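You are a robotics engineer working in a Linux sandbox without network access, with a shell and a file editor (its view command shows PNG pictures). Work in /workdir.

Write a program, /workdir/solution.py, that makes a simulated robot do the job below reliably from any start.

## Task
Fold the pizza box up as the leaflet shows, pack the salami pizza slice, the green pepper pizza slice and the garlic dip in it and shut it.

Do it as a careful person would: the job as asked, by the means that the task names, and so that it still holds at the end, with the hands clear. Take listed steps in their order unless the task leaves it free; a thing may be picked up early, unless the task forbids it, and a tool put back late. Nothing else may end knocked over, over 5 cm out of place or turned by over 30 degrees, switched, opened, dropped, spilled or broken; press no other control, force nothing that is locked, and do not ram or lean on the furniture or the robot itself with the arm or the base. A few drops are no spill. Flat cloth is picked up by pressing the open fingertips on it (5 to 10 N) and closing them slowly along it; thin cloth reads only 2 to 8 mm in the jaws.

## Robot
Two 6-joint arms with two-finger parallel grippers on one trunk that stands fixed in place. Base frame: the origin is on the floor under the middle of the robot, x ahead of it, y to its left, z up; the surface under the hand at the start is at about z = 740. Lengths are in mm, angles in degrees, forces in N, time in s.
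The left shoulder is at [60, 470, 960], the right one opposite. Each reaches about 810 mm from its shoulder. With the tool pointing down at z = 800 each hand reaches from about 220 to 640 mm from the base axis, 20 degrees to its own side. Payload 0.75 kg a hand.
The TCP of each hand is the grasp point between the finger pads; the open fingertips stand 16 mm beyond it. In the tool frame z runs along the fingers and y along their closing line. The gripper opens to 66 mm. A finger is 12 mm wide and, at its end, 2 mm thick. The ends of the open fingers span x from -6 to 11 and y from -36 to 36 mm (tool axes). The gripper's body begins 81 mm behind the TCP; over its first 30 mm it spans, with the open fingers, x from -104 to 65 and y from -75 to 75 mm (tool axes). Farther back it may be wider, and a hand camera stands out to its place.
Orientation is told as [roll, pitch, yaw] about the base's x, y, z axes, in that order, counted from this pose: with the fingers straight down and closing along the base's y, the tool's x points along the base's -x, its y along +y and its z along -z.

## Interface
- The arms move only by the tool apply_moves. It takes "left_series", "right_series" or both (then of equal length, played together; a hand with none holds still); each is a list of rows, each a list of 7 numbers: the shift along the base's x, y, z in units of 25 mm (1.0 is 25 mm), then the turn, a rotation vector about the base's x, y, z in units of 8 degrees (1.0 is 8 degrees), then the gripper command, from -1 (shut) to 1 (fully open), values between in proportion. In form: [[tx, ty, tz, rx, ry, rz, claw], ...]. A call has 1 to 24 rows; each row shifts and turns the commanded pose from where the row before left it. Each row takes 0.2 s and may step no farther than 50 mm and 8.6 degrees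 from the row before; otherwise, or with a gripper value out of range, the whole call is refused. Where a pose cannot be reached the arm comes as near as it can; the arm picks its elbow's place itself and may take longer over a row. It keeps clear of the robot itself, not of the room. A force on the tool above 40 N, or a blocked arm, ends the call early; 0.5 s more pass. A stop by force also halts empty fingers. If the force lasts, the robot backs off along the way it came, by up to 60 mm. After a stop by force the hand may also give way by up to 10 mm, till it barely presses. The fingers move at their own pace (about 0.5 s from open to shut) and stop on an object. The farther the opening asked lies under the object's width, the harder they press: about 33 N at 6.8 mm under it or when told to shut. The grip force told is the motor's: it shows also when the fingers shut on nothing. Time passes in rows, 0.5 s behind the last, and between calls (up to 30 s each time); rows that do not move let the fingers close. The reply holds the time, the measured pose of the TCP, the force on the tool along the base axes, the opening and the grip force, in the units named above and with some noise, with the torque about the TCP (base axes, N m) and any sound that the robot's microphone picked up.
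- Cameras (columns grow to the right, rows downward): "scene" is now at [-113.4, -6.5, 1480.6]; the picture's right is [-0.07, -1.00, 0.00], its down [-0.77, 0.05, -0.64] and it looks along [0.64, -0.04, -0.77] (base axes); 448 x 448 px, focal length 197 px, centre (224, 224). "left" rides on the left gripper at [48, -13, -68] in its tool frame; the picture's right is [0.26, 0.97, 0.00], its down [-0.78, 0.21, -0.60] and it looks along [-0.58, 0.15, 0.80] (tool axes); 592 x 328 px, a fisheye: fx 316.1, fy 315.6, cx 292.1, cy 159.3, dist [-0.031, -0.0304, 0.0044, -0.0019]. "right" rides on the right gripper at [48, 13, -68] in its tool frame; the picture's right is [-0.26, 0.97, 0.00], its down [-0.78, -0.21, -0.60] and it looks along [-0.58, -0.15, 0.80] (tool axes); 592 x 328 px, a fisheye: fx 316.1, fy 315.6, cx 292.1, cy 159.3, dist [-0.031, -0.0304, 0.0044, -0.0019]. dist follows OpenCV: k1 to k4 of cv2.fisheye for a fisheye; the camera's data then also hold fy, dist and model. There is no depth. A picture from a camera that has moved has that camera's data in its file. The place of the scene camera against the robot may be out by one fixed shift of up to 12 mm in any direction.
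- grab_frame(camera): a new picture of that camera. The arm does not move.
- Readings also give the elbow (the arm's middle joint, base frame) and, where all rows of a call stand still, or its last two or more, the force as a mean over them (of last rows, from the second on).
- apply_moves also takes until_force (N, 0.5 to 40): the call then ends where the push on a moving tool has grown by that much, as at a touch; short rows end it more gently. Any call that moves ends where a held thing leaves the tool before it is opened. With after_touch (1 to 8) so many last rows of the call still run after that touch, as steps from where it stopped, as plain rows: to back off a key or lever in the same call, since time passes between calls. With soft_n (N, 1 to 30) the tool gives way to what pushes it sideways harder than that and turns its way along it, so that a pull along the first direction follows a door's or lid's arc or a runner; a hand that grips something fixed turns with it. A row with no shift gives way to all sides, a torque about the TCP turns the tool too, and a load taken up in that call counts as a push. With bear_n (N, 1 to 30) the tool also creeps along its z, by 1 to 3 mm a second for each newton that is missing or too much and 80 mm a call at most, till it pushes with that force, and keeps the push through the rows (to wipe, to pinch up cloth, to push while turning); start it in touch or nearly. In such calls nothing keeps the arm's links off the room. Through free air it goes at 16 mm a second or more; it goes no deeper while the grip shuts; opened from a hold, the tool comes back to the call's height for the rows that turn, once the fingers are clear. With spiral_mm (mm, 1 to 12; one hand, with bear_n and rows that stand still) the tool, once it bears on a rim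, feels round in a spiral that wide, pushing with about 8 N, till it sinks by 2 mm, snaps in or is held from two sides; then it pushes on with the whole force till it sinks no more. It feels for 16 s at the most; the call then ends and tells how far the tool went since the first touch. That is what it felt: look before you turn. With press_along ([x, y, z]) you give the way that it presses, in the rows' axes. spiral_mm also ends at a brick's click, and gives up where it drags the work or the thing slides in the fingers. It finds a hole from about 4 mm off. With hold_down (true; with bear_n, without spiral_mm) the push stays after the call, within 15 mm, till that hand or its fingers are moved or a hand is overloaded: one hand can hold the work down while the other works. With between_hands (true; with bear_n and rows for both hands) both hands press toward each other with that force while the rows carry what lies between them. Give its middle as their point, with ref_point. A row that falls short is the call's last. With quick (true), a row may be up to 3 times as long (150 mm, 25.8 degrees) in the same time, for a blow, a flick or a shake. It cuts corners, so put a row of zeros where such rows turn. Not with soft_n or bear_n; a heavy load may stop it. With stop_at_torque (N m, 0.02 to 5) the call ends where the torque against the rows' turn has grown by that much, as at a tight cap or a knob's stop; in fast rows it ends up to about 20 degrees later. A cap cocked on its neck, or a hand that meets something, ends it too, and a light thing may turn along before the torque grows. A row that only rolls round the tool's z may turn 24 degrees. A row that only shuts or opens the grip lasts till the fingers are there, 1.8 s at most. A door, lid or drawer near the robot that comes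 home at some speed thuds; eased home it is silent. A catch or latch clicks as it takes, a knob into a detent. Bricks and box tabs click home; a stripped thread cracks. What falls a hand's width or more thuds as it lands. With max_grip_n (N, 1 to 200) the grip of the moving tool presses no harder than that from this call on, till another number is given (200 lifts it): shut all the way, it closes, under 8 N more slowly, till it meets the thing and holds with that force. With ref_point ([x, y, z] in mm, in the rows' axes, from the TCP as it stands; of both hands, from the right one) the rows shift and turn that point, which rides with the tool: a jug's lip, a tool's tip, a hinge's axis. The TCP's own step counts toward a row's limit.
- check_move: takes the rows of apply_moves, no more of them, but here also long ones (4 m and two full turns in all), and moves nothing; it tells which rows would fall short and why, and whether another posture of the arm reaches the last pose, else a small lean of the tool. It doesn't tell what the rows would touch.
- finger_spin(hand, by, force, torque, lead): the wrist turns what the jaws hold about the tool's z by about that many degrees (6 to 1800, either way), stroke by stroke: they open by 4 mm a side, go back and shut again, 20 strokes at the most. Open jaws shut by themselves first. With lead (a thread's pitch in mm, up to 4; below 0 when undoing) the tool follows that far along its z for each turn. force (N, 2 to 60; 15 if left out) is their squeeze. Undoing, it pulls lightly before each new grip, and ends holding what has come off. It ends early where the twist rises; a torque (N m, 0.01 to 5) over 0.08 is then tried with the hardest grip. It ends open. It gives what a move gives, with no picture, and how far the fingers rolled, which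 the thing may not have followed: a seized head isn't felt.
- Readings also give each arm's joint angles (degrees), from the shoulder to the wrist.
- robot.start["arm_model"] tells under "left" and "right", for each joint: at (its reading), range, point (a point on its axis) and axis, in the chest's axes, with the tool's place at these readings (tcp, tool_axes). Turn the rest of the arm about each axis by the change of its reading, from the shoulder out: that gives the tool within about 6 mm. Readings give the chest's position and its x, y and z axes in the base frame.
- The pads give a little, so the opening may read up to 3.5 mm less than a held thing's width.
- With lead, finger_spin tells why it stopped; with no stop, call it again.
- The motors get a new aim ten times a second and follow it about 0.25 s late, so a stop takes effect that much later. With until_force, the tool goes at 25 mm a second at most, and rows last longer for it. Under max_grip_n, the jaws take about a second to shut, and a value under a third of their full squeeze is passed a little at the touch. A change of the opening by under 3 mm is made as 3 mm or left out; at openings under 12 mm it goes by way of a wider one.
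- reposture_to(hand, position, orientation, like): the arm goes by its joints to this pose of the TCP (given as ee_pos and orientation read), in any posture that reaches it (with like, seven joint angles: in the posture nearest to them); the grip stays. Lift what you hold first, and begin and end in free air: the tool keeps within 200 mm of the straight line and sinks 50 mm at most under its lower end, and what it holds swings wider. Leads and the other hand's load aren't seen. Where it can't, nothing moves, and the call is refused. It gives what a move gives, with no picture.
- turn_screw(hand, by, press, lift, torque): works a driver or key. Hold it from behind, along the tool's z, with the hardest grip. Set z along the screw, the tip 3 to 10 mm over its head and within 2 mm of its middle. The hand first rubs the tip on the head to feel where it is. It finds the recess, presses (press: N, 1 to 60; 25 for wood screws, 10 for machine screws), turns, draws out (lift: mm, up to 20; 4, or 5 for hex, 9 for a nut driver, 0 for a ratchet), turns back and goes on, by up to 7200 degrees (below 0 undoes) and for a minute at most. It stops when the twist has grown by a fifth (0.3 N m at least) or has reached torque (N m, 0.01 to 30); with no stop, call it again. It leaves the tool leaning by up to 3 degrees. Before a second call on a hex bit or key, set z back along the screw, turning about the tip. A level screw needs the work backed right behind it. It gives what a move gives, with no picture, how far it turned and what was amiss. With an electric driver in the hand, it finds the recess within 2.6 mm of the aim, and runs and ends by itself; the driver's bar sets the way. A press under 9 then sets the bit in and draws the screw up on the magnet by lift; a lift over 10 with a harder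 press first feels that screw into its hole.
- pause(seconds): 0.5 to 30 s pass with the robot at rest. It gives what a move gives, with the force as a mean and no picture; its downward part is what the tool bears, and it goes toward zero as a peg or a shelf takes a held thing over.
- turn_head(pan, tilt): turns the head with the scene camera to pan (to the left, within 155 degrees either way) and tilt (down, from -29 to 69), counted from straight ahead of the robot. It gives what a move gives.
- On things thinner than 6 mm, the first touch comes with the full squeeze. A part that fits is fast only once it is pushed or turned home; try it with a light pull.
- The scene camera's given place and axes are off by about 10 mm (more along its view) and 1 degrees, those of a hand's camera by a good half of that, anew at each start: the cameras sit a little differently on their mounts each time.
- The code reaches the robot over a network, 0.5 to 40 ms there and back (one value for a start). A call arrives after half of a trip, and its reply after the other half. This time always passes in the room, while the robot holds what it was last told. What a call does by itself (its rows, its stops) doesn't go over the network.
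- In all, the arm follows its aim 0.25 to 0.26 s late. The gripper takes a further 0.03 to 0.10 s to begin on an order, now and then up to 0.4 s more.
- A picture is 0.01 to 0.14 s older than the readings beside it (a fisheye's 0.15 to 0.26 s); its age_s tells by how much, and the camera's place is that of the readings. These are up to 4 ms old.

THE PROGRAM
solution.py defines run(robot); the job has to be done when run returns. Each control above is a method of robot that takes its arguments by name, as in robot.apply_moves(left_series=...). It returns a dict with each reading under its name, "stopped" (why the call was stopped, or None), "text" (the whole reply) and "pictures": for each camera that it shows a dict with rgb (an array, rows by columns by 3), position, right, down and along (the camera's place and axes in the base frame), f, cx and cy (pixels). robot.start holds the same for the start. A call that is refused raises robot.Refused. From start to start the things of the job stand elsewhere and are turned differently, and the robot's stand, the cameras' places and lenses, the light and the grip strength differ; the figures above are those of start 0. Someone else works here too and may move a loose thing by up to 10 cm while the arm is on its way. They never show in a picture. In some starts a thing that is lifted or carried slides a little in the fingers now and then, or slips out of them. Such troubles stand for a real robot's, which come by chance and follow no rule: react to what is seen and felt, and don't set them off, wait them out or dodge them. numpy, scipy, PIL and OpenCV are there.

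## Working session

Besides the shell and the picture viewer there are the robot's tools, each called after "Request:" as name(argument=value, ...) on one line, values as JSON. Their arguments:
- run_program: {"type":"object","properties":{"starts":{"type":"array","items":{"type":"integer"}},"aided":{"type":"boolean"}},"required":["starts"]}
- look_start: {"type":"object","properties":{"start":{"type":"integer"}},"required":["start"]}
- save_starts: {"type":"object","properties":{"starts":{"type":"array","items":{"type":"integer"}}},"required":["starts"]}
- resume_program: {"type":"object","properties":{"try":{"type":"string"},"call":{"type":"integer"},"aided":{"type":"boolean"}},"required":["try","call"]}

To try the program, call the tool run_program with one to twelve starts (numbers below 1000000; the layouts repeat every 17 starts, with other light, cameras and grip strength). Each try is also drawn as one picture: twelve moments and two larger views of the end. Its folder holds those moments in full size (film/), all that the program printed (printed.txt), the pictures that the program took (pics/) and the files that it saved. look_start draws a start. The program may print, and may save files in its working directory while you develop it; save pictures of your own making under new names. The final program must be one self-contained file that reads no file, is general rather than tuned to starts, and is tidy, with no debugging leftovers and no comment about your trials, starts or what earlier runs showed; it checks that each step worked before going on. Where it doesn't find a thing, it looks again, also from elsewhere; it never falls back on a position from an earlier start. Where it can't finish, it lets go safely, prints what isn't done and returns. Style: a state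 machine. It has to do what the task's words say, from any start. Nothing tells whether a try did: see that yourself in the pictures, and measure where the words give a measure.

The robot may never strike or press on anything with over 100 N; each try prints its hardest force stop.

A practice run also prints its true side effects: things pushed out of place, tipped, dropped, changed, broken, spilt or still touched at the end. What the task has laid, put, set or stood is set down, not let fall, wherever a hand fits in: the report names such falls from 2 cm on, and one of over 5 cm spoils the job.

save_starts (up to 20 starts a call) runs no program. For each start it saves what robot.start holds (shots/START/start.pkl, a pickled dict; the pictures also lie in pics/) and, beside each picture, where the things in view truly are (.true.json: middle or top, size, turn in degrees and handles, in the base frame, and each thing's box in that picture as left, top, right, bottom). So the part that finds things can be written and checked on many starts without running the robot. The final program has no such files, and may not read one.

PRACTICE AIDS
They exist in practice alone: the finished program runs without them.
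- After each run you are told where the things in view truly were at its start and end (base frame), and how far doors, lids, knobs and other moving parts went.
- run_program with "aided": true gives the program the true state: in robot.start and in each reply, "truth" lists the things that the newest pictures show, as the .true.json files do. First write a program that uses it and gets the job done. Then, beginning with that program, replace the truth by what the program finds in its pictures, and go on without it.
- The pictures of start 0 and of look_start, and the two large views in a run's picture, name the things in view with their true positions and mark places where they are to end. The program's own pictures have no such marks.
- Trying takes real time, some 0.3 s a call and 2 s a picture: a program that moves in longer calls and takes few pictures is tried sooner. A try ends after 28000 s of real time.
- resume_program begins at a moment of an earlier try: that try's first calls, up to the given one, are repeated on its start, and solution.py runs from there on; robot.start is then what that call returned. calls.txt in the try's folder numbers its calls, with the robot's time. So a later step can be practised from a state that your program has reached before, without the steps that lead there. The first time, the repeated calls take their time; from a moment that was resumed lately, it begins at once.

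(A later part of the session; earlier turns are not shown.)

Request:
run_program(starts=[34,35,37,38,39,41,43,45], aided=true)

```text
start 34: the program ran to its end; ended at 1343 s after 769 calls; force stops 1, the hardest at 42 N; side effects: pz box on the floor; picture: runs/063_start34/film.png
truly, at the start (base frame, mm): pizza box middle [539.0, -265.0, 741.0], turned 5.0 degrees; salami pizza slice middle [636.0, 243.0, 761.0], turned -90.0 degrees; pizza box inside top [539.0, -264.0, 743.0], turned 5.0 degrees; green pepper pizza slice middle [549.0, 242.0, 761.0], turned 90.0 degrees; garlic dip middle [454.0, 243.0, 764.0], turned -90.0 degrees; pizza box left back ear middle [418.0, -160.0, 741.0], turned to 0.0 degrees (shut 90.0, open 0.0); pizza box left side middle [428.0, -275.0, 741.0], turned to 0.0 degrees (shut 90.0, open 0.0); pizza box left lid wing middle [417.0, -45.0, 741.0], turned to 0.0 degrees (shut 90.0, open 0.0); pizza box back wall middle [528.0, -149.0, 741.0], turned to -0.0 degrees (shut 90.0, open 0.0); pizza box lid flap middle [508.0, 67.0, 741.0], turned to 0.0 degrees (shut 90.0, open 0.0); pizza box lid middle [518.0, -39.0, 741.0], turned to 0.0 degrees (shut 90.0, open 0.0); pizza box left front ear middle [439.0, -392.0, 741.0], turned to -0.0 degrees (shut 90.0, open 0.0)
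truly, at the end (base frame, mm): pizza box middle [341.0, -44.0, 12.0], turned -89.0 degrees; salami pizza slice middle [343.0, -59.0, 23.0], turned 168.0 degrees; pizza box inside top [342.0, -44.0, 13.0], turned -89.0 degrees; green pepper pizza slice middle [330.0, -115.0, 23.0], turned 167.0 degrees; garlic dip middle [453.0, 243.0, 764.0], turned -90.0 degrees; pizza serving board middle [542.0, 243.0, 746.0], turned -90.0 degrees
truly, parts that move: pizza box left back ear turns from 90 (shut) to 0 (open) degrees: 0 at the start, -13.9 to 155.9 on the way, 92.2 at the end; pizza box left side turns from 90 (shut) to 0 (open) degrees: 0 at the start, 0 to 142.6 on the way, 90 at the end; pizza box left lid wing turns from 90 (shut) to 0 (open) degrees: 0 at the start, 0 to 161.3 on the way, 95.7 at the end; pizza box back wall turns from 90 (shut) to 0 (open) degrees: -0 at the start, -1.9 to 58.4 on the way, 23.2 at the end; pizza box lid flap turns from 90 (shut) to 0 (open) degrees: 0 at the start, 0 to 142.1 on the way, 81.8 at the end; pizza box lid turns from 90 (shut) to 0 (open) degrees: 0 at the start, -1.9 to 6.2 on the way, -1.6 at the end; pizza box left front ear turns from 90 (shut) to 0 (open) degrees: -0 at the start, -13.6 to 156.2 on the way, 89.6 at the end; pizza box inner wall turns from 90 (shut) to 0 (open) degrees: 0 at the start, -0.1 to 100.8 on the way, 84.7 at the end

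start 35: the program ran to its end; ended at 856 s after 452 calls; force stops 0; side effects: none; picture: runs/063_start35/film.png
truly, at the start (base frame, mm): pizza box middle [496.0, -273.0, 741.0], turned 10.0 degrees; salami pizza slice middle [642.0, 240.0, 761.0], turned -90.0 degrees; pizza box inside top [495.0, -272.0, 743.0], turned 10.0 degrees; green pepper pizza slice middle [555.0, 239.0, 761.0], turned 90.0 degrees; garlic dip middle [460.0, 240.0, 764.0], turned -90.0 degrees; pizza box left lid wing middle [355.0, -65.0, 741.0], turned to 0.0 degrees (shut 90.0, open 0.0); pizza box left back ear middle [366.0, -179.0, 741.0], turned to 0.0 degrees (shut 90.0, open 0.0); pizza box lid middle [455.0, -50.0, 741.0], turned to 0.0 degrees (shut 90.0, open 0.0); pizza box left side middle [386.0, -293.0, 741.0], turned to 0.0 degrees (shut 90.0, open 0.0); pizza box back wall middle [475.0, -159.0, 741.0], turned to -0.0 degrees (shut 90.0, open 0.0); pizza box lid flap middle [436.0, 55.0, 741.0], turned to 0.0 degrees (shut 90.0, open 0.0); pizza box right lid wing middle [554.0, -28.0, 741.0], turned to 0.0 degrees (shut 90.0, open 0.0)
truly, at the end (base frame, mm): pizza box middle [376.0, -133.0, 742.0], turned 172.0 degrees; salami pizza slice middle [642.0, 240.0, 761.0], turned -90.0 degrees; pizza box inside top [376.0, -135.0, 743.0], turned 172.0 degrees; green pepper pizza slice middle [555.0, 239.0, 761.0], turned 90.0 degrees; garlic dip middle [460.0, 240.0, 764.0], turned -90.0 degrees; pizza box lid flap middle [328.0, -464.0, 742.0], turned to 0.1 degrees (shut 90.0, open 0.0); pizza box lid middle [343.0, -358.0, 741.0], turned to 0.1 degrees (shut 90.0, open 0.0); pizza box right lid wing middle [243.0, -347.0, 742.0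], turned to 0.1 degrees (shut 90.0, open 0.0); pizza box left lid wing middle [443.0, -376.0, 742.0], turned to 0.2 degrees (shut 90.0, open 0.0); pizza box back wall middle [359.0, -248.0, 742.0], turned to -0.1 degrees (shut 90.0, open 0.0); pizza box right back ear middle [303.0, -211.0, 768.0], turned to 93.0 degrees (shut 90.0, open 0.0); pizza box left back ear middle [424.0, -228.0, 768.0], turned to 92.1 degrees (shut 90.0, open 0.0); pizza serving board middle [550.0, 240.0, 746.0], turned -90.0 degrees
truly, parts that move: pizza box left lid wing turns from 90 (shut) to 0 (open) degrees: 0 at the start, 0 to 0.2 on the way, 0.2 at the end; pizza box left back ear turns from 90 (shut) to 0 (open) degrees: 0 at the start, -12.5 to 155.9 on the way, 92.1 at the end; pizza box lid turns from 90 (shut) to 0 (open) degrees: 0 at the start, 0 to 2.4 on the way, 0.1 at the end; pizza box left side turns from 90 (shut) to 0 (open) degrees: 0 at the start, 0 to 141.9 on the way, 84.8 at the end; pizza box back wall turns from 90 (shut) to 0 (open) degrees: -0 at the start, -1.1 to 0.7 on the way, -0.1 at the end; pizza box lid flap turns from 90 (shut) to 0 (open) degrees: 0 at the start, 0 to 0.1 on the way, 0.1 at the end; pizza box right lid wing turns from 90 (shut) to 0 (open) degrees: 0 at the start, 0 to 0.1 on the way, 0.1 at the end; pizza box left front ear turns from 90 (shut) to 0 (open) degrees: -0 at the start, -12.2 to 156.2 on the way, 92.6 at the end

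start 37: the program ran to its end; ended at 1202 s after 687 calls; force stops 0; side effects: none; picture: runs/063_start37/film.png
truly, at the start (base frame, mm): pizza box middle [329.0, -65.0, 741.0], turned -5.0 degrees; salami pizza slice middle [440.0, 452.0, 761.0], turned -89.0 degrees; pizza box inside top [329.0, -63.0, 743.0], turned -5.0 degrees; green pepper pizza slice middle [353.0, 450.0, 761.0], turned 91.0 degrees; garlic dip middle [258.0, 449.0, 764.0], turned -89.0 degrees; pizza box left back ear middle [228.0, 60.0, 741.0], turned to 0.0 degrees (shut 90.0, open 0.0); pizza box back wall middle [339.0, 51.0, 741.0], turned to -0.0 degrees (shut 90.0, open 0.0); pizza box left side middle [218.0, -55.0, 741.0], turned to 0.0 degrees (shut 90.0, open 0.0); pizza serving board middle [348.0, 450.0, 746.0], turned -89.0 degrees; pizza box left lid wing middle [248.0, 174.0, 741.0], turned to 0.0 degrees (shut 90.0, open 0.0); pizza box lid middle [349.0, 162.0, 741.0], turned to 0.0 degrees (shut 90.0, open 0.0); pizza box right back ear middle [449.0, 41.0, 741.0], turned to 0.0 degrees (shut 90.0, open 0.0); pizza box right side middle [440.0, -74.0, 741.0], turned to 0.0 degrees (shut 90.0, open 0.0); pizza box right lid wing middle [450.0, 156.0, 741.0], turned to 0.0 degrees (shut 90.0, open 0.0); pizza box front wall middle [319.0, -181.0, 741.0], turned to -0.0 degrees (shut 90.0, open 0.0); pizza box left front ear middle [208.0, -172.0, 741.0], turned to -0.0 degrees (shut 90.0, open 0.0)
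truly, at the end (base frame, mm): pizza box middle [357.0, -123.0, 741.0], turned -167.0 degrees; salami pizza slice middle [386.0, -101.0, 752.0], turned 102.0 degrees; pizza box inside top [358.0, -125.0, 743.0], turned -167.0 degrees; green pepper pizza slice middle [356.0, 453.0, 761.0], turned 93.0 degrees; garlic dip middle [259.0, 449.0, 764.0], turned -89.0 degrees; pizza box lid flap middle [420.0, -402.0, 858.0], turned to 79.5 degrees (shut 90.0, open 0.0); pizza serving board middle [349.0, 450.0, 746.0], turned -89.0 degrees; pizza box right lid wing middle [323.0, -344.0, 820.0], turned to 89.4 degrees (shut 90.0, open 0.0); pizza box lid middle [405.0, -331.0, 801.0], turned to -0.9 degrees (shut 90.0, open 0.0); pizza box left lid wing middle [481.0, -308.0, 820.0], turned to 96.0 degrees (shut 90.0, open 0.0); pizza box right back ear middle [319.0, -222.0, 766.0], turned to 89.7 degrees (shut 90.0, open 0.0); pizza box back wall middle [383.0, -234.0, 753.0], turned to 26.7 degrees (shut 90.0, open 0.0); pizza box left back ear middle [435.0, -195.0, 766.0], turned to 91.8 degrees (shut 90.0, open 0.0)
truly, parts that move: pizza box left back ear turns from 90 (shut) to 0 (open) degrees: 0 at the start, -10.6 to 155.2 on the way, 91.8 at the end; pizza box back wall turns from 90 (shut) to 0 (open) degrees: -0 at the start, -3.1 to 58.4 on the way, 26.7 at the end; pizza box left side turns from 90 (shut) to 0 (open) degrees: 0 at the start, 0 to 141 on the way, 89.4 at the end; pizza box left lid wing turns from 90 (shut) to 0 (open) degrees: 0 at the start, 0 to 161.8 on the way, 96 at the end; pizza box lid turns from 90 (shut) to 0 (open) degrees: 0 at the start, -1.7 to 4.6 on the way, -0.9 at the end; pizza box right back ear turns from 90 (shut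) to 0 (open) degrees: 0 at the start, -20.2 to 151.6 on the way, 89.7 at the end; pizza box right side turns from 90 (shut) to 0 (open) degrees: 0 at the start, 0 to 144.8 on the way, 89.4 at the end; pizza box right lid wing turns from 90 (shut) to 0 (open) degrees: 0 at the start, 0 to 161.1 on the way, 89.4 at the end

start 38: the program ran to its end; ended at 1743 s after 1174 calls; force stops 2, the hardest at 44 N; side effects: none; picture: runs/063_start38/film.png
truly, at the start (base frame, mm): pizza box middle [352.0, -178.0, 741.0], turned -9.0 degrees; salami pizza slice middle [492.0, 290.0, 761.0], turned -90.0 degrees; pizza box inside top [352.0, -177.0, 743.0], turned -9.0 degrees; green pepper pizza slice middle [405.0, 289.0, 761.0], turned 90.0 degrees; garlic dip middle [310.0, 290.0, 764.0], turned -90.0 degrees; pizza box left back ear middle [260.0, -47.0, 741.0], turned to 0.0 degrees (shut 90.0, open 0.0); pizza box back wall middle [370.0, -64.0, 741.0], turned to -0.0 degrees (shut 90.0, open 0.0); pizza box left lid wing middle [288.0, 65.0, 741.0], turned to 0.0 degrees (shut 90.0, open 0.0); pizza box left side middle [242.0, -161.0, 741.0], turned to 0.0 degrees (shut 90.0, open 0.0); pizza box lid middle [387.0, 46.0, 741.0], turned to 0.0 degrees (shut 90.0, open 0.0); pizza serving board middle [400.0, 290.0, 746.0], turned -90.0 degrees; pizza box lid flap middle [404.0, 151.0, 741.0], turned to 0.0 degrees (shut 90.0, open 0.0); pizza box right back ear middle [480.0, -81.0, 741.0], turned to 0.0 degrees (shut 90.0, open 0.0); pizza box right lid wing middle [488.0, 34.0, 741.0], turned to 0.0 degrees (shut 90.0, open 0.0); pizza box right side middle [462.0, -196.0, 741.0], turned to 0.0 degrees (shut 90.0, open 0.0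); pizza box left front ear middle [224.0, -277.0, 741.0], turned to -0.0 degrees (shut 90.0, open 0.0)
truly, at the end (base frame, mm): pizza box middle [387.0, 25.0, 741.0], turned -179.0 degrees; salami pizza slice middle [415.0, 34.0, 752.0], turned 90.0 degrees; pizza box inside top [387.0, 23.0, 743.0], turned -179.0 degrees; green pepper pizza slice middle [349.0, 25.0, 752.0], turned 92.0 degrees; garlic dip middle [383.0, -18.0, 755.0], turned -115.0 degrees; pizza box lid flap middle [391.0, -258.0, 862.0], turned to 81.9 degrees (shut 90.0, open 0.0); pizza serving board middle [400.0, 290.0, 746.0], turned -90.0 degrees; pizza box right lid wing middle [308.0, -183.0, 822.0], turned to 89.9 degrees (shut 90.0, open 0.0); pizza box lid middle [390.0, -187.0, 804.0], turned to -0.7 degrees (shut 90.0, open 0.0); pizza box left lid wing middle [471.0, -180.0, 822.0], turned to 92.7 degrees (shut 90.0, open 0.0)
truly, parts that move: pizza box left back ear turns from 90 (shut) to 0 (open) degrees: 0 at the start, -8.8 to 156.3 on the way, 92.3 at the end; pizza box back wall turns from 90 (shut) to 0 (open) degrees: -0 at the start, -0.5 to 58.6 on the way, 27.8 at the end; pizza box left lid wing turns from 90 (shut) to 0 (open) degrees: 0 at the start, 0 to 156.2 on the way, 92.7 at the end; pizza box left side turns from 90 (shut) to 0 (open) degrees: 0 at the start, 0 to 140.2 on the way, 89.1 at the end; pizza box lid turns from 90 (shut) to 0 (open) degrees: 0 at the start, -1.8 to 9.9 on the way, -0.7 at the end; pizza box lid flap turns from 90 (shut) to 0 (open) degrees: 0 at the start, 0 to 141 on the way, 81.9 at the end; pizza box right back ear turns from 90 (shut) to 0 (open) degrees: 0 at the start, -23 to 157 on the way, 92.8 at the end; pizza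 box right lid wing turns from 90 (shut) to 0 (open) degrees: 0 at the start, -0.1 to 153.7 on the way, 89.9 at the end

start 39: the program ran to its end; ended at 24 s after 25 calls; force stops 0; side effects: none; picture: runs/063_start39/film.png
truly, at the start (base frame, mm): pizza box middle [289.0, -90.0, 741.0], turned 11.0 degrees; salami pizza slice middle [442.0, 391.0, 761.0], turned -90.0 degrees; pizza box inside top [288.0, -88.0, 743.0], turned 11.0 degrees; green pepper pizza slice middle [355.0, 389.0, 761.0], turned 90.0 degrees; garlic dip middle [260.0, 390.0, 764.0], turned -90.0 degrees; pizza box right back ear middle [375.0, 45.0, 741.0], turned to 0.0 degrees (shut 90.0, open 0.0); pizza box back wall middle [266.0, 24.0, 741.0], turned to -0.0 degrees (shut 90.0, open 0.0); pizza box right side middle [398.0, -68.0, 741.0], turned to 0.0 degrees (shut 90.0, open 0.0); pizza box right lid wing middle [343.0, 156.0, 741.0], turned to 0.0 degrees (shut 90.0, open 0.0); pizza box lid middle [245.0, 133.0, 741.0], turned to -0.0 degrees (shut 90.0, open 0.0); pizza serving board middle [350.0, 390.0, 746.0], turned -90.0 degrees; pizza box left back ear middle [157.0, 2.0, 741.0], turned to 0.0 degrees (shut 90.0, open 0.0); pizza box left side middle [180.0, -111.0, 741.0], turned to 0.0 degrees (shut 90.0, open 0.0); pizza box right front ear middle [420.0, -184.0, 741.0], turned to -0.0 degrees (shut 90.0, open 0.0); pizza box left lid wing middle [145.0, 117.0, 741.0], turned to 0.0 degrees (shut 90.0, open 0.0); pizza box front wall middle [311.0, -204.0, 741.0], turned to -0.0 degrees (shut 90.0, open 0.0)
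truly, at the end (base frame, mm): pizza box middle [289.0, -90.0, 741.0], turned 11.0 degrees; salami pizza slice middle [442.0, 391.0, 761.0], turned -90.0 degrees; pizza box inside top [288.0, -88.0, 743.0], turned 11.0 degrees; green pepper pizza slice middle [355.0, 389.0, 761.0], turned 90.0 degrees; garlic dip middle [260.0, 390.0, 764.0], turned -90.0 degrees; pizza box right back ear middle [375.0, 45.0, 741.0], turned to 0.0 degrees (shut 90.0, open 0.0); pizza box back wall middle [266.0, 24.0, 741.0], turned to -0.0 degrees (shut 90.0, open 0.0); pizza box right side middle [398.0, -68.0, 741.0], turned to 0.0 degrees (shut 90.0, open 0.0); pizza box right lid wing middle [343.0, 156.0, 741.0], turned to 0.0 degrees (shut 90.0, open 0.0); pizza box lid middle [245.0, 133.0, 741.0], turned to -0.0 degrees (shut 90.0, open 0.0); pizza serving board middle [350.0, 390.0, 746.0], turned -90.0 degrees; pizza box left back ear middle [157.0, 2.0, 741.0], turned to 0.0 degrees (shut 90.0, open 0.0); pizza box left side middle [180.0, -111.0, 741.0], turned to 0.0 degrees (shut 90.0, open 0.0); pizza box right front ear middle [420.0, -184.0, 741.0], turned to -0.0 degrees (shut 90.0, open 0.0); pizza box left lid wing middle [145.0, 117.0, 741.0], turned to 0.0 degrees (shut 90.0, open 0.0); pizza box front wall middle [311.0, -204.0, 741.0], turned to -0.0 degrees (shut 90.0, open 0.0)
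truly, parts that move: pizza box right back ear turns from 90 (shut) to 0 (open) degrees: 0 at the start, 0 to 0 on the way, 0 at the end; pizza box back wall turns from 90 (shut) to 0 (open) degrees: -0 at the start, -0 to -0 on the way, -0 at the end; pizza box right side turns from 90 (shut) to 0 (open) degrees: 0 at the start, 0 to 0 on the way, 0 at the end; pizza box right lid wing turns from 90 (shut) to 0 (open) degrees: 0 at the start, 0 to 0 on the way, 0 at the end; pizza box lid turns from 90 (shut) to 0 (open) degrees: -0 at the start, -0 to -0 on the way, -0 at the end; pizza box left back ear turns from 90 (shut) to 0 (open) degrees: 0 at the start, 0 to 0 on the way, 0 at the end; pizza box left side turns from 90 (shut) to 0 (open) degrees: 0 at the start, 0 to 0 on the way, 0 at the end; pizza box right front ear turns from 90 (shut) to 0 (open) degrees: -0 at the start, -0 to -0 on the way, -0 at the end

start 41: the program ran to its end; ended at 1187 s after 707 calls; force stops 0; side effects: none; picture: runs/063_start41/film.png
truly, at the start (base frame, mm): pizza box middle [406.0, -88.0, 741.0], turned 3.0 degrees; salami pizza slice middle [542.0, 390.0, 761.0], turned -90.0 degrees; pizza box inside top [406.0, -86.0, 743.0], turned 3.0 degrees; green pepper pizza slice middle [455.0, 389.0, 761.0], turned 90.0 degrees; garlic dip middle [360.0, 390.0, 764.0], turned -90.0 degrees; pizza box left side middle [295.0, -95.0, 741.0], turned to 0.0 degrees (shut 90.0, open 0.0); pizza serving board middle [450.0, 390.0, 746.0], turned -90.0 degrees; pizza box left back ear middle [289.0, 21.0, 741.0], turned to 0.0 degrees (shut 90.0, open 0.0); pizza box back wall middle [399.0, 28.0, 741.0], turned to -0.0 degrees (shut 90.0,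 open 0.0); pizza box lid flap middle [387.0, 245.0, 741.0], turned to 0.0 degrees (shut 90.0, open 0.0); pizza box right side middle [517.0, -82.0, 741.0], turned to 0.0 degrees (shut 90.0, open 0.0); pizza box front wall middle [413.0, -204.0, 741.0], turned to -0.0 degrees (shut 90.0, open 0.0); pizza box right back ear middle [510.0, 34.0, 741.0], turned to 0.0 degrees (shut 90.0, open 0.0); pizza box left front ear middle [302.0, -212.0, 741.0], turned to -0.0 degrees (shut 90.0, open 0.0); pizza box lid middle [393.0, 139.0, 741.0], turned to 0.0 degrees (shut 90.0, open 0.0); pizza box left lid wing middle [292.0, 136.0, 741.0], turned to 0.0 degrees (shut 90.0, open 0.0)
truly, at the end (base frame, mm): pizza box middle [389.0, 17.0, 741.0], turned -178.0 degrees; salami pizza slice middle [420.0, 27.0, 752.0], turned 91.0 degrees; pizza box inside top [389.0, 15.0, 743.0], turned -178.0 degrees; green pepper pizza slice middle [356.0, 19.0, 752.0], turned 94.0 degrees; garlic dip middle [389.0, -28.0, 755.0], turned -133.0 degrees; pizza serving board middle [450.0, 390.0, 746.0], turned -90.0 degrees
truly, parts that move: pizza box left side turns from 90 (shut) to 0 (open) degrees: 0 at the start, 0 to 140.6 on the way, 89.6 at the end; pizza box left back ear turns from 90 (shut) to 0 (open) degrees: 0 at the start, -9.6 to 156.3 on the way, 89.4 at the end; pizza box back wall turns from 90 (shut) to 0 (open) degrees: -0 at the start, -1.3 to 90.6 on the way, 87.6 at the end; pizza box lid flap turns from 90 (shut) to 0 (open) degrees: 0 at the start, 0 to 147.3 on the way, 85.2 at the end; pizza box right side turns from 90 (shut) to 0 (open) degrees: 0 at the start, 0 to 142.8 on the way, 89.6 at the end; pizza box front wall turns from 90 (shut) to 0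 (open) degrees: -0 at the start, -0.2 to 90.6 on the way, 89.5 at the end; pizza box right back ear turns from 90 (shut) to 0 (open) degrees: 0 at the start, -14.3 to 160.5 on the way, 89.5 at the end; pizza box left front ear turns from 90 (shut) to 0 (open) degrees: -0 at the start, -9.3 to 157.8 on the way, 89.6 at the end

start 43: the program ran to its end; ended at 1139 s after 640 calls; force stops 0; side effects: none; picture: runs/063_start43/film.png
truly, at the start (base frame, mm): pizza box middle [322.0, -167.0, 741.0], turned 12.0 degrees; salami pizza slice middle [489.0, 345.0, 761.0], turned -90.0 degrees; pizza box inside top [322.0, -166.0, 743.0], turned 12.0 degrees; green pepper pizza slice middle [402.0, 344.0, 761.0], turned 90.0 degrees; garlic dip middle [307.0, 345.0, 764.0], turned -90.0 degrees; pizza box right back ear middle [408.0, -32.0, 741.0], turned to 0.0 degrees (shut 90.0, open 0.0); pizza box back wall middle [299.0, -53.0, 741.0], turned to -0.0 degrees (shut 90.0, open 0.0); pizza box right lid wing middle [375.0, 79.0, 741.0], turned to 0.0 degrees (shut 90.0, open 0.0); pizza box lid middle [277.0, 55.0, 741.0], turned to -0.0 degrees (shut 90.0, open 0.0); pizza serving board middle [397.0, 344.0, 746.0], turned -90.0 degrees; pizza box right side middle [431.0, -145.0, 741.0], turned to 0.0 degrees (shut 90.0, open 0.0); pizza box left back ear middle [190.0, -76.0, 741.0], turned to 0.0 degrees (shut 90.0, open 0.0); pizza box left lid wing middle [177.0, 38.0, 741.0], turned to 0.0 degrees (shut 90.0, open 0.0); pizza box lid flap middle [255.0, 160.0, 741.0], turned to 0.0 degrees (shut 90.0, open 0.0); pizza box left side middle [213.0, -190.0, 741.0], turned to -0.0 degrees (shut 90.0, open 0.0); pizza box right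 front ear middle [455.0, -260.0, 741.0], turned to -0.0 degrees (shut 90.0, open 0.0)
truly, at the end (base frame, mm): pizza box middle [396.0, 21.0, 741.0], turned 179.0 degrees; salami pizza slice middle [428.0, 32.0, 752.0], turned 88.0 degrees; pizza box inside top [396.0, 20.0, 743.0], turned 179.0 degrees; green pepper pizza slice middle [361.0, 25.0, 752.0], turned 91.0 degrees; garlic dip middle [398.0, -28.0, 755.0], turned -120.0 degrees; pizza serving board middle [397.0, 344.0, 746.0], turned -90.0 degrees
truly, parts that move: pizza box right back ear turns from 90 (shut) to 0 (open) degrees: 0 at the start, -17.4 to 155 on the way, 89.4 at the end; pizza box back wall turns from 90 (shut) to 0 (open) degrees: -0 at the start, -2.4 to 90.6 on the way, 87.6 at the end; pizza box right lid wing turns from 90 (shut) to 0 (open) degrees: 0 at the start, 0 to 152.3 on the way, 89.9 at the end; pizza box lid turns from 90 (shut) to 0 (open) degrees: -0 at the start, -1.9 to 94.7 on the way, 94.6 at the end; pizza box right side turns from 90 (shut) to 0 (open) degrees: 0 at the start, 0 to 143.7 on the way, 89.6 at the end; pizza box left back ear turns from 90 (shut) to 0 (open) degrees: 0 at the start, -10.9 to 156.6 on the way, 89.4 at the end; pizza box left lid wing turns from 90 (shut) to 0 (open) degrees: 0 at the start, 0 to 157.6 on the way, 93.1 at the end; pizza box lid flap turns from 90 (shut) to 0 (open) degrees: 0 at the start, 0 to 139.8 on the way, 85.1 at the end

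start 45: the program ran to its end; ended at 1542 s after 1023 calls; force stops 1, the hardest at 40 N; side effects: pz dip was dropped, not set down; garlic dip was let fall 4 cm into its place; picture: runs/063_start45/film.png
truly, at the start (base frame, mm): pizza box middle [485.0, -262.0, 741.0], turned 7.0 degrees; salami pizza slice middle [634.0, 302.0, 761.0], turned -91.0 degrees; pizza box inside top [485.0, -260.0, 743.0], turned 7.0 degrees; green pepper pizza slice middle [547.0, 302.0, 761.0], turned 89.0 degrees; garlic dip middle [452.0, 304.0, 764.0], turned -91.0 degrees; pizza box left back ear middle [362.0, -159.0, 741.0], turned to 0.0 degrees (shut 90.0, open 0.0); pizza box left lid wing middle [358.0, -44.0, 741.0], turned to 0.0 degrees (shut 90.0, open 0.0); pizza box lid flap middle [447.0, 70.0, 741.0], turned to 0.0 degrees (shut 90.0, open 0.0); pizza box left side middle [375.0, -274.0, 741.0], turned to 0.0 degrees (shut 90.0, open 0.0); pizza box back wall middle [472.0, -146.0, 741.0], turned to -0.0 degrees (shut 90.0, open 0.0); pizza box lid middle [459.0, -36.0, 741.0], turned to 0.0 degrees (shut 90.0, open 0.0); pizza serving board middle [542.0, 303.0, 746.0], turned -91.0 degrees; pizza box left front ear middle [388.0, -391.0, 741.0], turned to -0.0 degrees (shut 90.0, open 0.0)
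truly, at the end (base frame, mm): pizza box middle [404.0, 5.0, 741.0], turned 180.0 degrees; salami pizza slice middle [437.0, 12.0, 752.0], turned 87.0 degrees; pizza box inside top [404.0, 4.0, 743.0], turned 180.0 degrees; green pepper pizza slice middle [367.0, 7.0, 752.0], turned 92.0 degrees; garlic dip middle [490.0, 257.0, 764.0], turned 97.0 degrees; pizza box lid flap middle [402.0, -282.0, 854.0], turned to 82.6 degrees (shut 90.0, open 0.0); pizza box right lid wing middle [321.0, -204.0, 817.0], turned to 89.3 degrees (shut 90.0, open 0.0); pizza box lid middle [403.0, -209.0, 799.0], turned to -1.1 degrees (shut 90.0, open 0.0); pizza serving board middle [542.0, 303.0, 746.0], turned -91.0 degrees; pizza box left lid wing middle [483.0, -205.0, 817.0], turned to 94.4 degrees (shut 90.0, open 0.0)
truly, parts that move: pizza box left back ear turns from 90 (shut) to 0 (open) degrees: 0 at the start, -13.8 to 156.6 on the way, 92.7 at the end; pizza box left lid wing turns from 90 (shut) to 0 (open) degrees: 0 at the start, 0 to 158.8 on the way, 94.4 at the end; pizza box lid flap turns from 90 (shut) to 0 (open) degrees: 0 at the start, 0 to 142.2 on the way, 82.6 at the end; pizza box left side turns from 90 (shut) to 0 (open) degrees: 0 at the start, 0 to 142.6 on the way, 89.3 at the end; pizza box back wall turns from 90 (shut) to 0 (open) degrees: -0 at the start, -1.9 to 25.6 on the way, 25.6 at the end; pizza box lid turns from 90 (shut) to 0 (open) degrees: 0 at the start, -1.4 to 8 on the way, -1.1 at the end; pizza box left front ear turns from 90 (shut) to 0 (open) degrees: -0 at the start, -13.6 to 157.9 on the way, 89.6 at the end; pizza box inner wall turns from 90 (shut) to 0 (open) degrees: 0 at the start, 0 to 113 on the way, 89 at the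 end
```

```bash
cd /workdir && cat dev/brief.py && for s in 34 35 37 38 39 41 43 45; do echo "--- $s"; grep -E '^(==|[a-z_]+:|Not|END|#.*(STOP|SHORT)|REFUSED|NOCK|Trace)' runs/063_start$s/log.txt | cut -c1-100 | awk '!/^== (crease |fold_ears|survey)/' | tail -n 32; done
```

```text
import sys,glob,re
for d in sorted(glob.glob('/workdir/runs/%s_start*'%sys.argv[1])):
    out=[]; 
    for l in open(d+'/log.txt'):
        w=l.split()
        if not w: continue
        if l.startswith('=='):
            k=w.index('CK'); out.append('[%s@%s]'%(w[k-1].replace('fold_','').replace('_front',''),w[k+1]))
        elif l.startswith('  #'):
            if len(w)>2 and w[2].startswith('top'): out.append(('c' if w[2]=='top' else 's')+w[-1][1:])
            elif len(w)>2 and w[2]=='held' and w[-1][0]=='a': out.append('p'+w[-1][1:])
        elif l.startswith(' #'):
            if w[1]=='look' and float(w[4])<0.85: out.append('?%s:%s,%s'%(w[0],w[3],w[4]))
        elif 'heard' in l: out.append('<%s>'%' '.join(w[2:]))
        elif 'STOP' in l: out.append('STOP%s(%s)'%(w[0],'force' if 'force' in l else 'left' if 'left the' in l else l[20:70]))
        else: out.append('{%s}'%l.strip()[:int(sys.argv[2]) if len(sys.argv)>2 else 110])
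    print(d[-10:],' '.join(out))
--- 34
== fold_sides CK 16 t=24 539,-265,741 y5 t0 
== raise_front CK 238 t=484 417,-292,742 y-1 t0 si+=87 fe+=93 be+=92 si-=85 fe-=93 be-=93
== roll_front CK 287 t=579 436,-101,741 y163 t0 fr=36 to=33 si+=87 fe+=92 be+=92 si-=85 fe-=93 be-=9
#295 STOP stopped in row 2 (left hand): the held thing left the tool; the commanded pose is now the 
== lock_front CK 303 t=606 436,-102,741 y163 t0 fr=90 to=80 in=99 si+=90 fe+=90 be+=92 si-=90 fe-=90
== crease_lid CK 309 t=621 436,-102,741 y163 t0 fr=89 to=94 in=85 si+=90 fe+=90 be+=92 si-=90 fe-=90
#355 STOP stopped in row 3 (left hand): the force on the tool passed its limit at 42 N (the readings
crease_lid: the right hand is held up
== crease_lid CK 442 t=816 402,1,741 y171 t0 fr=90 to=94 in=85 si+=90 be+=91 wi+=90 si-=90 be-=92 wi
== raise_lid CK 561 t=1000 422,-42,741 y174 t0 fr=90 to=94 in=85 fl=82 si+=90 be+=91 si-=90 be-=92 w
== raise_lid CK 595 t=1067 414,1,742 y178 t0 fr=90 to=94 in=85 fl=82 si+=90 be+=91 wi+=89 si-=90 be-
== pack CK 613 t=1107 413,4,741 y178 t0 fr=90 to=94 in=85 fl=82 si+=90 be+=91 wi+=89 si-=90 be-=92 w
#652 STOP stopped in row 5 (left hand): the held thing left the tool; the commanded pose is now the 
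pack: stopped in row 5 (left hand): the held thing left the tool; the commanded pose is now the meas
== pack CK 663 t=1188 365,-1,741 y-160 t0 fr=90 to=94 in=85 ba=24 si+=90 fe+=90 be+=91 si-=90 fe-=90
pack: the left hand is held up
== pack CK 685 t=1230 365,-1,741 y-160 t0 fr=90 to=94 in=85 ba=24 si+=90 fe+=90 be+=91 wi+=89 si-=90
== pack CK 720 t=1283 325,-21,741 y-140 t0 fr=90 to=94 in=85 ba=23 fl=82 si+=90 be+=91 wi+=89 si-=90
== pack CK 752 t=1319 282,-68,129 y-95 t67 
pack: the box does not look as it should
pack: the box is not in view
pack: the box is not in view
Not done: the step "pack" did not work, and what follows it is left.
END t=1343 real=1527 341,-44,12 y-89 t3 
--- 35
== fold_sides CK 16 t=22 496,-273,741 y10 t0 
#99 STOP stopped in row 9 (right hand): the held thing left the tool; the commanded pose is now the
#100 STOP stopped in row 1 (right hand): the held thing left the tool; the commanded pose is now the
== raise_front CK 193 t=405 407,-279,742 y-12 t0 si+=86 fe+=93 be+=93 si-=85 fe-=93 be-=93
== roll_front CK 244 t=501 419,-86,741 y172 t0 fr=38 to=30 si+=86 fe+=93 be+=93 si-=85 fe-=93 be-=92
== lock_front CK 256 t=525 419,-86,741 y172 t0 fr=90 to=70 in=108 si+=89 fe+=90 be+=93 si-=89 fe-=90
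== roll_front CK 267 t=544 419,-86,741 y172 t0 fr=44 to=52 in=62 si+=86 fe+=87 be+=93 si-=85 fe-=88 
roll_front: the left hand is held up
#270 SHORT out of reach, approached as far as the arm can: row 1 (row 1: the arm can't take that pos
== roll_front CK 278 t=566 408,-102,742 y172 t0 fr=18 to=52 in=62 si+=86 fe+=87 be+=93 si-=85 fe-=86
== lock_front CK 308 t=613 408,-102,741 y171 t0 fr=15 to=52 in=62 si+=86 fe+=93 be+=93 si-=85 fe-=93
== roll_front CK 319 t=634 408,-102,741 y171 t0 fr=13 to=52 in=62 si+=86 fe+=93 be+=93 si-=85 fe-=93
roll_front: the box does not look as it should
#335 SHORT out of reach, approached as far as the arm can: row 1 (row 1: the arm can't take that pos
== roll_front CK 343 t=674 399,-112,741 y172 t0 fr=13 to=52 in=62 si+=86 fe+=93 be+=93 si-=85 fe-=93
roll_front: the box does not look as it should
#356 SHORT out of reach, approached as far as the arm can: row 1 (row 1: the arm can't take that pos
== roll_front CK 364 t=703 391,-120,741 y172 t0 fr=14 to=52 in=62 si+=85 fe+=93 be+=93 si-=85 fe-=93
== roll_front CK 385 t=735 391,-120,741 y173 t0 fr=13 to=52 in=62 si+=85 fe+=93 be+=93 si-=85 fe-=93
== lock_front CK 397 t=755 391,-120,741 y173 t0 fr=13 to=52 in=62 si+=85 fe+=93 be+=93 si-=85 fe-=93
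== roll_front CK 409 t=775 391,-120,741 y172 t0 fr=13 to=52 in=62 si+=85 fe+=93 be+=93 si-=85 fe-=93
roll_front: the box does not look as it should
#425 SHORT out of reach, approached as far as the arm can: row 1 (row 1: the arm can't take that pos
== roll_front CK 433 t=819 381,-130,741 y173 t0 fr=13 to=52 in=62 si+=85 fe+=93 be+=93 si-=85 fe-=93
roll_front: the left hand cannot reach [383. -45. 780.]
#446 SHORT out of reach, approached as far as the arm can: row 1 (row 1: the arm can't take that pos
Not done: the step "roll_front" did not work, and what follows it is left.
END t=856 real=1036 376,-133,742 y172 t0 be+=93 be-=92
--- 37
== fold_sides CK 16 t=24 329,-65,741 y-5 t0 
== raise_front CK 190 t=384 378,-209,742 y-1 t0 si+=87 fe+=92 be+=90 si-=84 fe-=93 be-=92
== roll_front CK 242 t=485 365,-80,741 y173 t0 fr=29 to=36 si+=87 fe+=92 be+=90 si-=84 fe-=93 be-=92
== lock_front CK 254 t=507 366,-81,741 y173 t0 fr=90 to=77 in=102 si+=89 fe+=90 be+=90 si-=89 fe-=90
== crease_lid CK 259 t=523 366,-81,741 y173 t0 fr=90 to=83 in=96 si+=89 fe+=90 be+=90 si-=89 fe-=90 
== raise_lid CK 442 t=797 415,-26,741 y168 t0 fr=90 to=83 in=96 fl=80 si+=89 be+=90 si-=89 be-=92 wi
== raise_lid CK 478 t=867 397,21,741 y179 t0 fr=89 to=91 in=88 fl=80 si+=89 fe+=90 be+=90 si-=89 fe-
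== pack CK 496 t=908 394,25,741 y179 t0 fr=90 to=91 in=88 fl=80 si+=89 fe+=91 be+=90 si-=89 be-=92 w
== pack CK 527 t=956 392,27,741 y180 t0 fr=89 to=91 in=88 ba=27 fl=80 si+=89 fe+=90 be+=90 si-=89 be
pack: the box does not look as it should
== pack CK 565 t=1010 357,-123,741 y-167 t0 fr=89 to=91 in=88 ba=27 si+=89 fe+=90 be+=90 si-=89 be-=
pack: the left hand cannot reach [ 323. -108.  825.]
== pack CK 599 t=1061 357,-123,741 y-167 t0 fr=89 to=91 in=88 ba=27 si+=89 fe+=90 be+=90 si-=89 be-=
pack: the left hand cannot reach [ 323. -108.  825.]
== pack CK 632 t=1110 357,-123,741 y-167 t0 fr=89 to=91 in=88 ba=27 si+=89 fe+=90 be+=90 si-=89 be-=
pack: the left hand cannot reach [ 323. -108.  825.]
== pack CK 660 t=1156 357,-123,741 y-167 t0 fr=89 to=91 in=88 ba=27 si+=89 fe+=90 be+=90 si-=89 be-=
pack: the left hand cannot reach [ 324. -108.  825.]
Not done: the step "pack" did not work, and what follows it is left.
END t=1202 real=1408 357,-123,741 y-167 t0 ba=27 fl=80 be+=90 wi+=89 be-=92 wi-=96
--- 38
== fold_sides CK 13 t=21 352,-178,741 y-9 t0 
#74 STOP stopped in row 10 (left hand): the force on the tool passed its limit at 43 N (the reading
#88 STOP stopped in row 3 (left hand): the force on the tool passed its limit at 44 N (the readings
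== raise_front CK 262 t=466 420,-279,742 y3 t0 si+=88 fe+=93 be+=93 si-=84 fe-=92 be-=93
== roll_front CK 314 t=564 365,-79,741 y174 t0 fr=31 to=37 si+=87 fe+=93 be+=93 si-=84 fe-=91 be-=92
== lock_front CK 328 t=587 365,-80,741 y174 t0 fr=90 to=77 in=102 si+=90 fe+=90 be+=93 si-=90 fe-=90
== crease_lid CK 334 t=604 365,-80,741 y174 t0 fr=89 to=86 in=93 si+=90 fe+=90 be+=93 si-=89 fe-=90 
crease_lid: the wing- does not stay up
== crease_lid CK 651 t=1056 396,-8,741 y172 t0 fr=89 to=86 in=93 si+=90 fe+=90 be+=93 wi+=92 si-=89 
#709 STOP stopped in row 11 (right hand): the held thing left the tool; the commanded pose is now th
#710 STOP stopped in row 1 (right hand): the held thing left the tool; the commanded pose is now the
== raise_lid CK 796 t=1259 392,-10,741 y165 t0 fr=89 to=86 in=93 fl=82 si+=90 be+=93 si-=89 be-=92 w
== raise_lid CK 832 t=1325 389,20,742 y180 t0 fr=89 to=86 in=93 fl=82 si+=90 wi+=90 si-=89 be-=92 wi
== pack CK 852 t=1367 388,23,741 y-180 t0 fr=90 to=86 in=93 fl=82 si+=90 be+=93 wi+=90 si-=89 wi-=93
== pack CK 885 t=1413 387,25,741 y-179 t0 fr=89 to=86 in=93 ba=28 fl=82 si+=90 be+=93 si-=89 be-=92 
== pack CK 914 t=1442 387,25,741 y-179 t0 fr=89 to=86 in=93 ba=28 fl=82 si+=90 be+=93 si-=89 be-=92 
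== pack CK 945 t=1475 387,25,741 y-179 t0 fr=89 to=86 in=93 ba=28 fl=82 si+=90 fe+=90 be+=93 si-=89 
== pack CK 978 t=1509 387,25,741 y-179 t0 fr=89 to=86 in=93 ba=28 fl=82 si+=90 fe+=90 be+=93 si-=89 
pack: the left hand is held up
== pack CK 1018 t=1565 387,25,741 y-179 t0 fr=89 to=86 in=93 ba=28 si+=90 fe+=90 be+=93 si-=89 fe-=9
== pack CK 1056 t=1608 387,25,741 y-179 t0 fr=89 to=86 in=93 ba=28 fl=82 si+=90 be+=93 si-=89 fe-=90
== pack CK 1096 t=1652 387,25,741 y-179 t0 fr=89 to=86 in=93 ba=28 fl=82 si+=90 be+=93 si-=89 fe-=90
== pack CK 1133 t=1689 387,25,741 y-179 t0 fr=89 to=86 in=93 ba=28 fl=82 si+=90 fe+=90 be+=93 si-=89
Not done: the step "pack" did not work, and what follows it is left.
END t=1742 real=2118 387,25,741 y-179 t0 fl=82 wi+=90 wi-=93
--- 39
survey: the right hand cannot reach [350.  15. 968.]
withdrawing: the right hand cannot reach [350.  15. 968.]
withdrawing: the right hand cannot reach [351.  14. 965.]
withdrawing: the right hand cannot reach [351.  14. 965.]
survey: the right hand cannot reach [351.  14. 965.]
withdrawing: the right hand cannot reach [351.  14. 965.]
withdrawing: the right hand cannot reach [351.  14. 965.]
withdrawing: the right hand cannot reach [351.  14. 965.]
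survey: the right hand cannot reach [351.  14. 965.]
withdrawing: the right hand cannot reach [351.  14. 965.]
withdrawing: the right hand cannot reach [351.  14. 965.]
withdrawing: the right hand cannot reach [351.  14. 965.]
survey: the right hand cannot reach [351.  14. 965.]
withdrawing: the right hand cannot reach [351.  14. 965.]
withdrawing: the right hand cannot reach [351.  14. 965.]
withdrawing: the right hand cannot reach [351.  14. 965.]
survey: the right hand cannot reach [351.  14. 965.]
withdrawing: the right hand cannot reach [351.  14. 965.]
withdrawing: the right hand cannot reach [351.  14. 965.]
withdrawing: the right hand cannot reach [351.  14. 965.]
Not done: the step "survey" did not work, and what follows it is left.
withdrawing: the right hand cannot reach [351.  14. 965.]
withdrawing: the right hand cannot reach [351.  14. 965.]
withdrawing: the right hand cannot reach [351.  14. 965.]
END t=24 real=17 289,-90,741 y11 t0 
--- 41
== fold_sides CK 13 t=22 406,-88,741 y3 t0 
== raise_front CK 191 t=377 401,-234,742 y0 t0 si+=86 fe+=93 be+=95 si-=84 fe-=94 be-=93
== roll_front CK 245 t=474 362,-77,741 y174 t0 fr=31 to=36 si+=85 fe+=92 be+=95 si-=84 fe-=93 be-=92
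== roll_front CK 266 t=507 362,-78,741 y174 t0 fr=52 to=53 in=56 si+=86 fe+=89 be+=95 si-=84 fe-=88 
== lock_front CK 279 t=528 362,-78,741 y174 t0 fr=90 to=78 in=101 si+=89 fe+=90 be+=95 si-=89 fe-=90
== crease_lid CK 285 t=544 362,-78,741 y174 t0 fr=90 to=82 in=97 si+=89 fe+=90 be+=95 si-=89 fe-=90 
== raise_lid CK 480 t=829 411,-27,741 y167 t0 fr=90 to=82 in=97 fl=84 si+=89 be+=95 si-=89 be-=92 wi
== raise_lid CK 519 t=897 394,19,742 y-180 t0 fr=90 to=82 in=97 fl=84 si+=90 fe+=90 wi+=90 si-=89 fe
== pack CK 537 t=937 391,23,741 y-179 t0 fr=90 to=83 in=96 fl=84 si+=90 fe+=90 be+=95 si-=89 fe-=91 
== pack CK 569 t=983 389,26,741 y-179 t0 fr=90 to=83 in=96 ba=26 fl=84 si+=90 fe+=90 be+=95 si-=89 f
== pack CK 604 t=1018 389,26,741 y-179 t0 fr=90 to=83 in=96 ba=26 fl=84 si+=90 fe+=90 be+=95 si-=89 
pack: the left hand is held up
== pack CK 639 t=1066 389,26,741 y-179 t0 fr=90 to=83 in=96 ba=26 si+=90 fe+=90 be+=95 wi+=90 si-=89
== pack CK 669 t=1106 389,26,741 y-179 t0 fr=90 to=83 in=96 ba=26 fl=84 si+=90 be+=95 si-=89 fe-=90 
== shut CK 672 t=1110 389,26,741 y-179 t0 fr=90 to=83 in=96 fl=84 si+=90 be+=95 wi+=90 si-=89 be-=92
END t=1187 real=1460 389,17,741 y-178 t0 
--- 43
== fold_sides CK 13 t=21 322,-167,741 y12 t0 
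#107 STOP stopped in row 9 (right hand): the held thing left the tool; the commanded pose is now the
#108 STOP stopped in row 1 (right hand): the held thing left the tool; the commanded pose is now the
== raise_front CK 213 t=436 385,-273,742 y-15 t0 si+=86 fe+=94 be+=92 si-=85 fe-=94 be-=93
== roll_front CK 262 t=535 368,-79,741 y174 t0 fr=32 to=34 si+=86 fe+=94 be+=92 si-=84 fe-=94 be-=93
== lock_front CK 275 t=558 368,-80,741 y174 t0 fr=90 to=77 in=102 si+=89 fe+=90 be+=92 si-=89 fe-=90
== crease_lid CK 281 t=576 368,-79,741 y174 t0 fr=89 to=85 in=94 si+=89 fe+=90 be+=92 si-=89 fe-=90 
== raise_lid CK 451 t=833 413,-17,741 y168 t0 fr=89 to=85 in=94 fl=81 si+=89 be+=92 si-=89 be-=93 wi
== raise_lid CK 488 t=902 401,23,742 y179 t0 fr=89 to=91 in=88 fl=81 si+=89 fe+=90 be+=92 si-=89 fe-
== pack CK 506 t=942 398,29,742 y179 t0 fr=89 to=92 in=87 fl=81 si+=89 fe+=90 be+=92 si-=89 fe-=90 b
== pack CK 541 t=990 396,32,741 y179 t0 fr=89 to=92 in=87 ba=26 fl=81 si+=89 fe+=90 be+=92 si-=89 fe
== pack CK 569 t=1021 396,32,741 y179 t0 fr=89 to=92 in=87 ba=26 fl=81 si+=89 fe+=90 be+=92 si-=89 f
== pack CK 603 t=1057 396,32,741 y179 t0 fr=89 to=92 in=87 ba=26 fl=81 si+=89 fe+=90 be+=92 si-=89 f
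== shut CK 606 t=1062 396,32,741 y179 t0 fr=89 to=92 in=87 fl=81 si+=89 fe+=90 wi+=90 si-=89 fe-=90 
END t=1139 real=1379 396,21,741 y179 t0 
--- 45
== fold_sides CK 13 t=21 485,-262,741 y7 t0 
#64 STOP stopped in row 2 (right hand): the force on the tool passed its limit at 40 N (the reading
fold_sides: the right hand is held up
== fold_sides CK 80 t=114 401,-183,741 y2 t0 si+=26
fold_sides: the right hand is held up
== fold_sides CK 104 t=152 391,-165,742 y3 t0 si+=26
== raise_front CK 283 t=538 415,-293,742 y0 t0 si+=85 fe+=93 be+=92 si-=85 fe-=94 be-=93
== roll_front CK 334 t=634 431,-61,741 y172 t0 fr=36 to=33 si+=85 fe+=93 be+=92 si-=85 fe-=94 be-=93
== lock_front CK 347 t=660 432,-62,741 y171 t0 fr=90 to=75 in=104 si+=90 fe+=90 be+=92 si-=90 fe-=90
== crease_lid CK 354 t=676 431,-62,741 y172 t0 fr=89 to=87 in=92 si+=89 fe+=90 be+=92 si-=89 fe-=90 
== raise_lid CK 553 t=977 418,-41,741 y174 t0 fr=89 to=87 in=92 fl=83 si+=89 fe+=90 be+=92 si-=89 be
== raise_lid CK 592 t=1049 409,-1,741 y178 t0 fr=90 to=90 in=89 fl=83 si+=90 fe+=90 be+=92 si-=89 fe
== pack CK 611 t=1090 408,1,741 y179 t0 fr=90 to=90 in=89 fl=83 si+=90 fe+=91 be+=92 si-=89 fe-=90 b
== pack CK 643 t=1137 405,5,741 y180 t0 fr=89 to=90 in=89 ba=26 fl=83 si+=90 fe+=90 be+=92 si-=89 fe
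== pack CK 681 t=1176 404,5,741 y180 t0 fr=89 to=90 in=89 ba=26 fl=83 si+=90 fe+=90 be+=92 si-=89 fe
#707 STOP stopped in row 8 (left hand): the held thing left the tool; the commanded pose is now the 
pack: stopped in row 8 (left hand): the held thing left the tool; the commanded pose is now the meas
== pack CK 716 t=1218 404,5,741 y180 t0 fr=89 to=90 in=89 ba=26 si+=90 fe+=90 be+=92 wi+=89 si-=89 b
#737 STOP stopped in row 11 (left hand): the held thing left the tool; the commanded pose is now the
pack: stopped in row 11 (left hand): the held thing left the tool; the commanded pose is now the mea
== pack CK 747 t=1268 404,5,741 y180 t0 fr=89 to=90 in=89 ba=26 si+=90 fe+=90 be+=92 si-=89 be-=93 w
pack: the garlic dip is not to be found
== pack CK 840 t=1361 404,5,741 y180 t0 fr=89 to=90 in=89 ba=26 si+=90 fe+=90 be+=92 wi+=89 si-=89 b
pack: the garlic dip is not to be found
== pack CK 933 t=1454 404,5,741 y180 t0 fr=89 to=90 in=89 ba=26 si+=90 fe+=90 be+=92 wi+=89 si-=89 b
pack: the garlic dip is not to be found
Not done: the step "pack" did not work, and what follows it is left.
END t=1542 real=1681 404,5,741 y180 t0 fl=83 wi+=89 wi-=94
```

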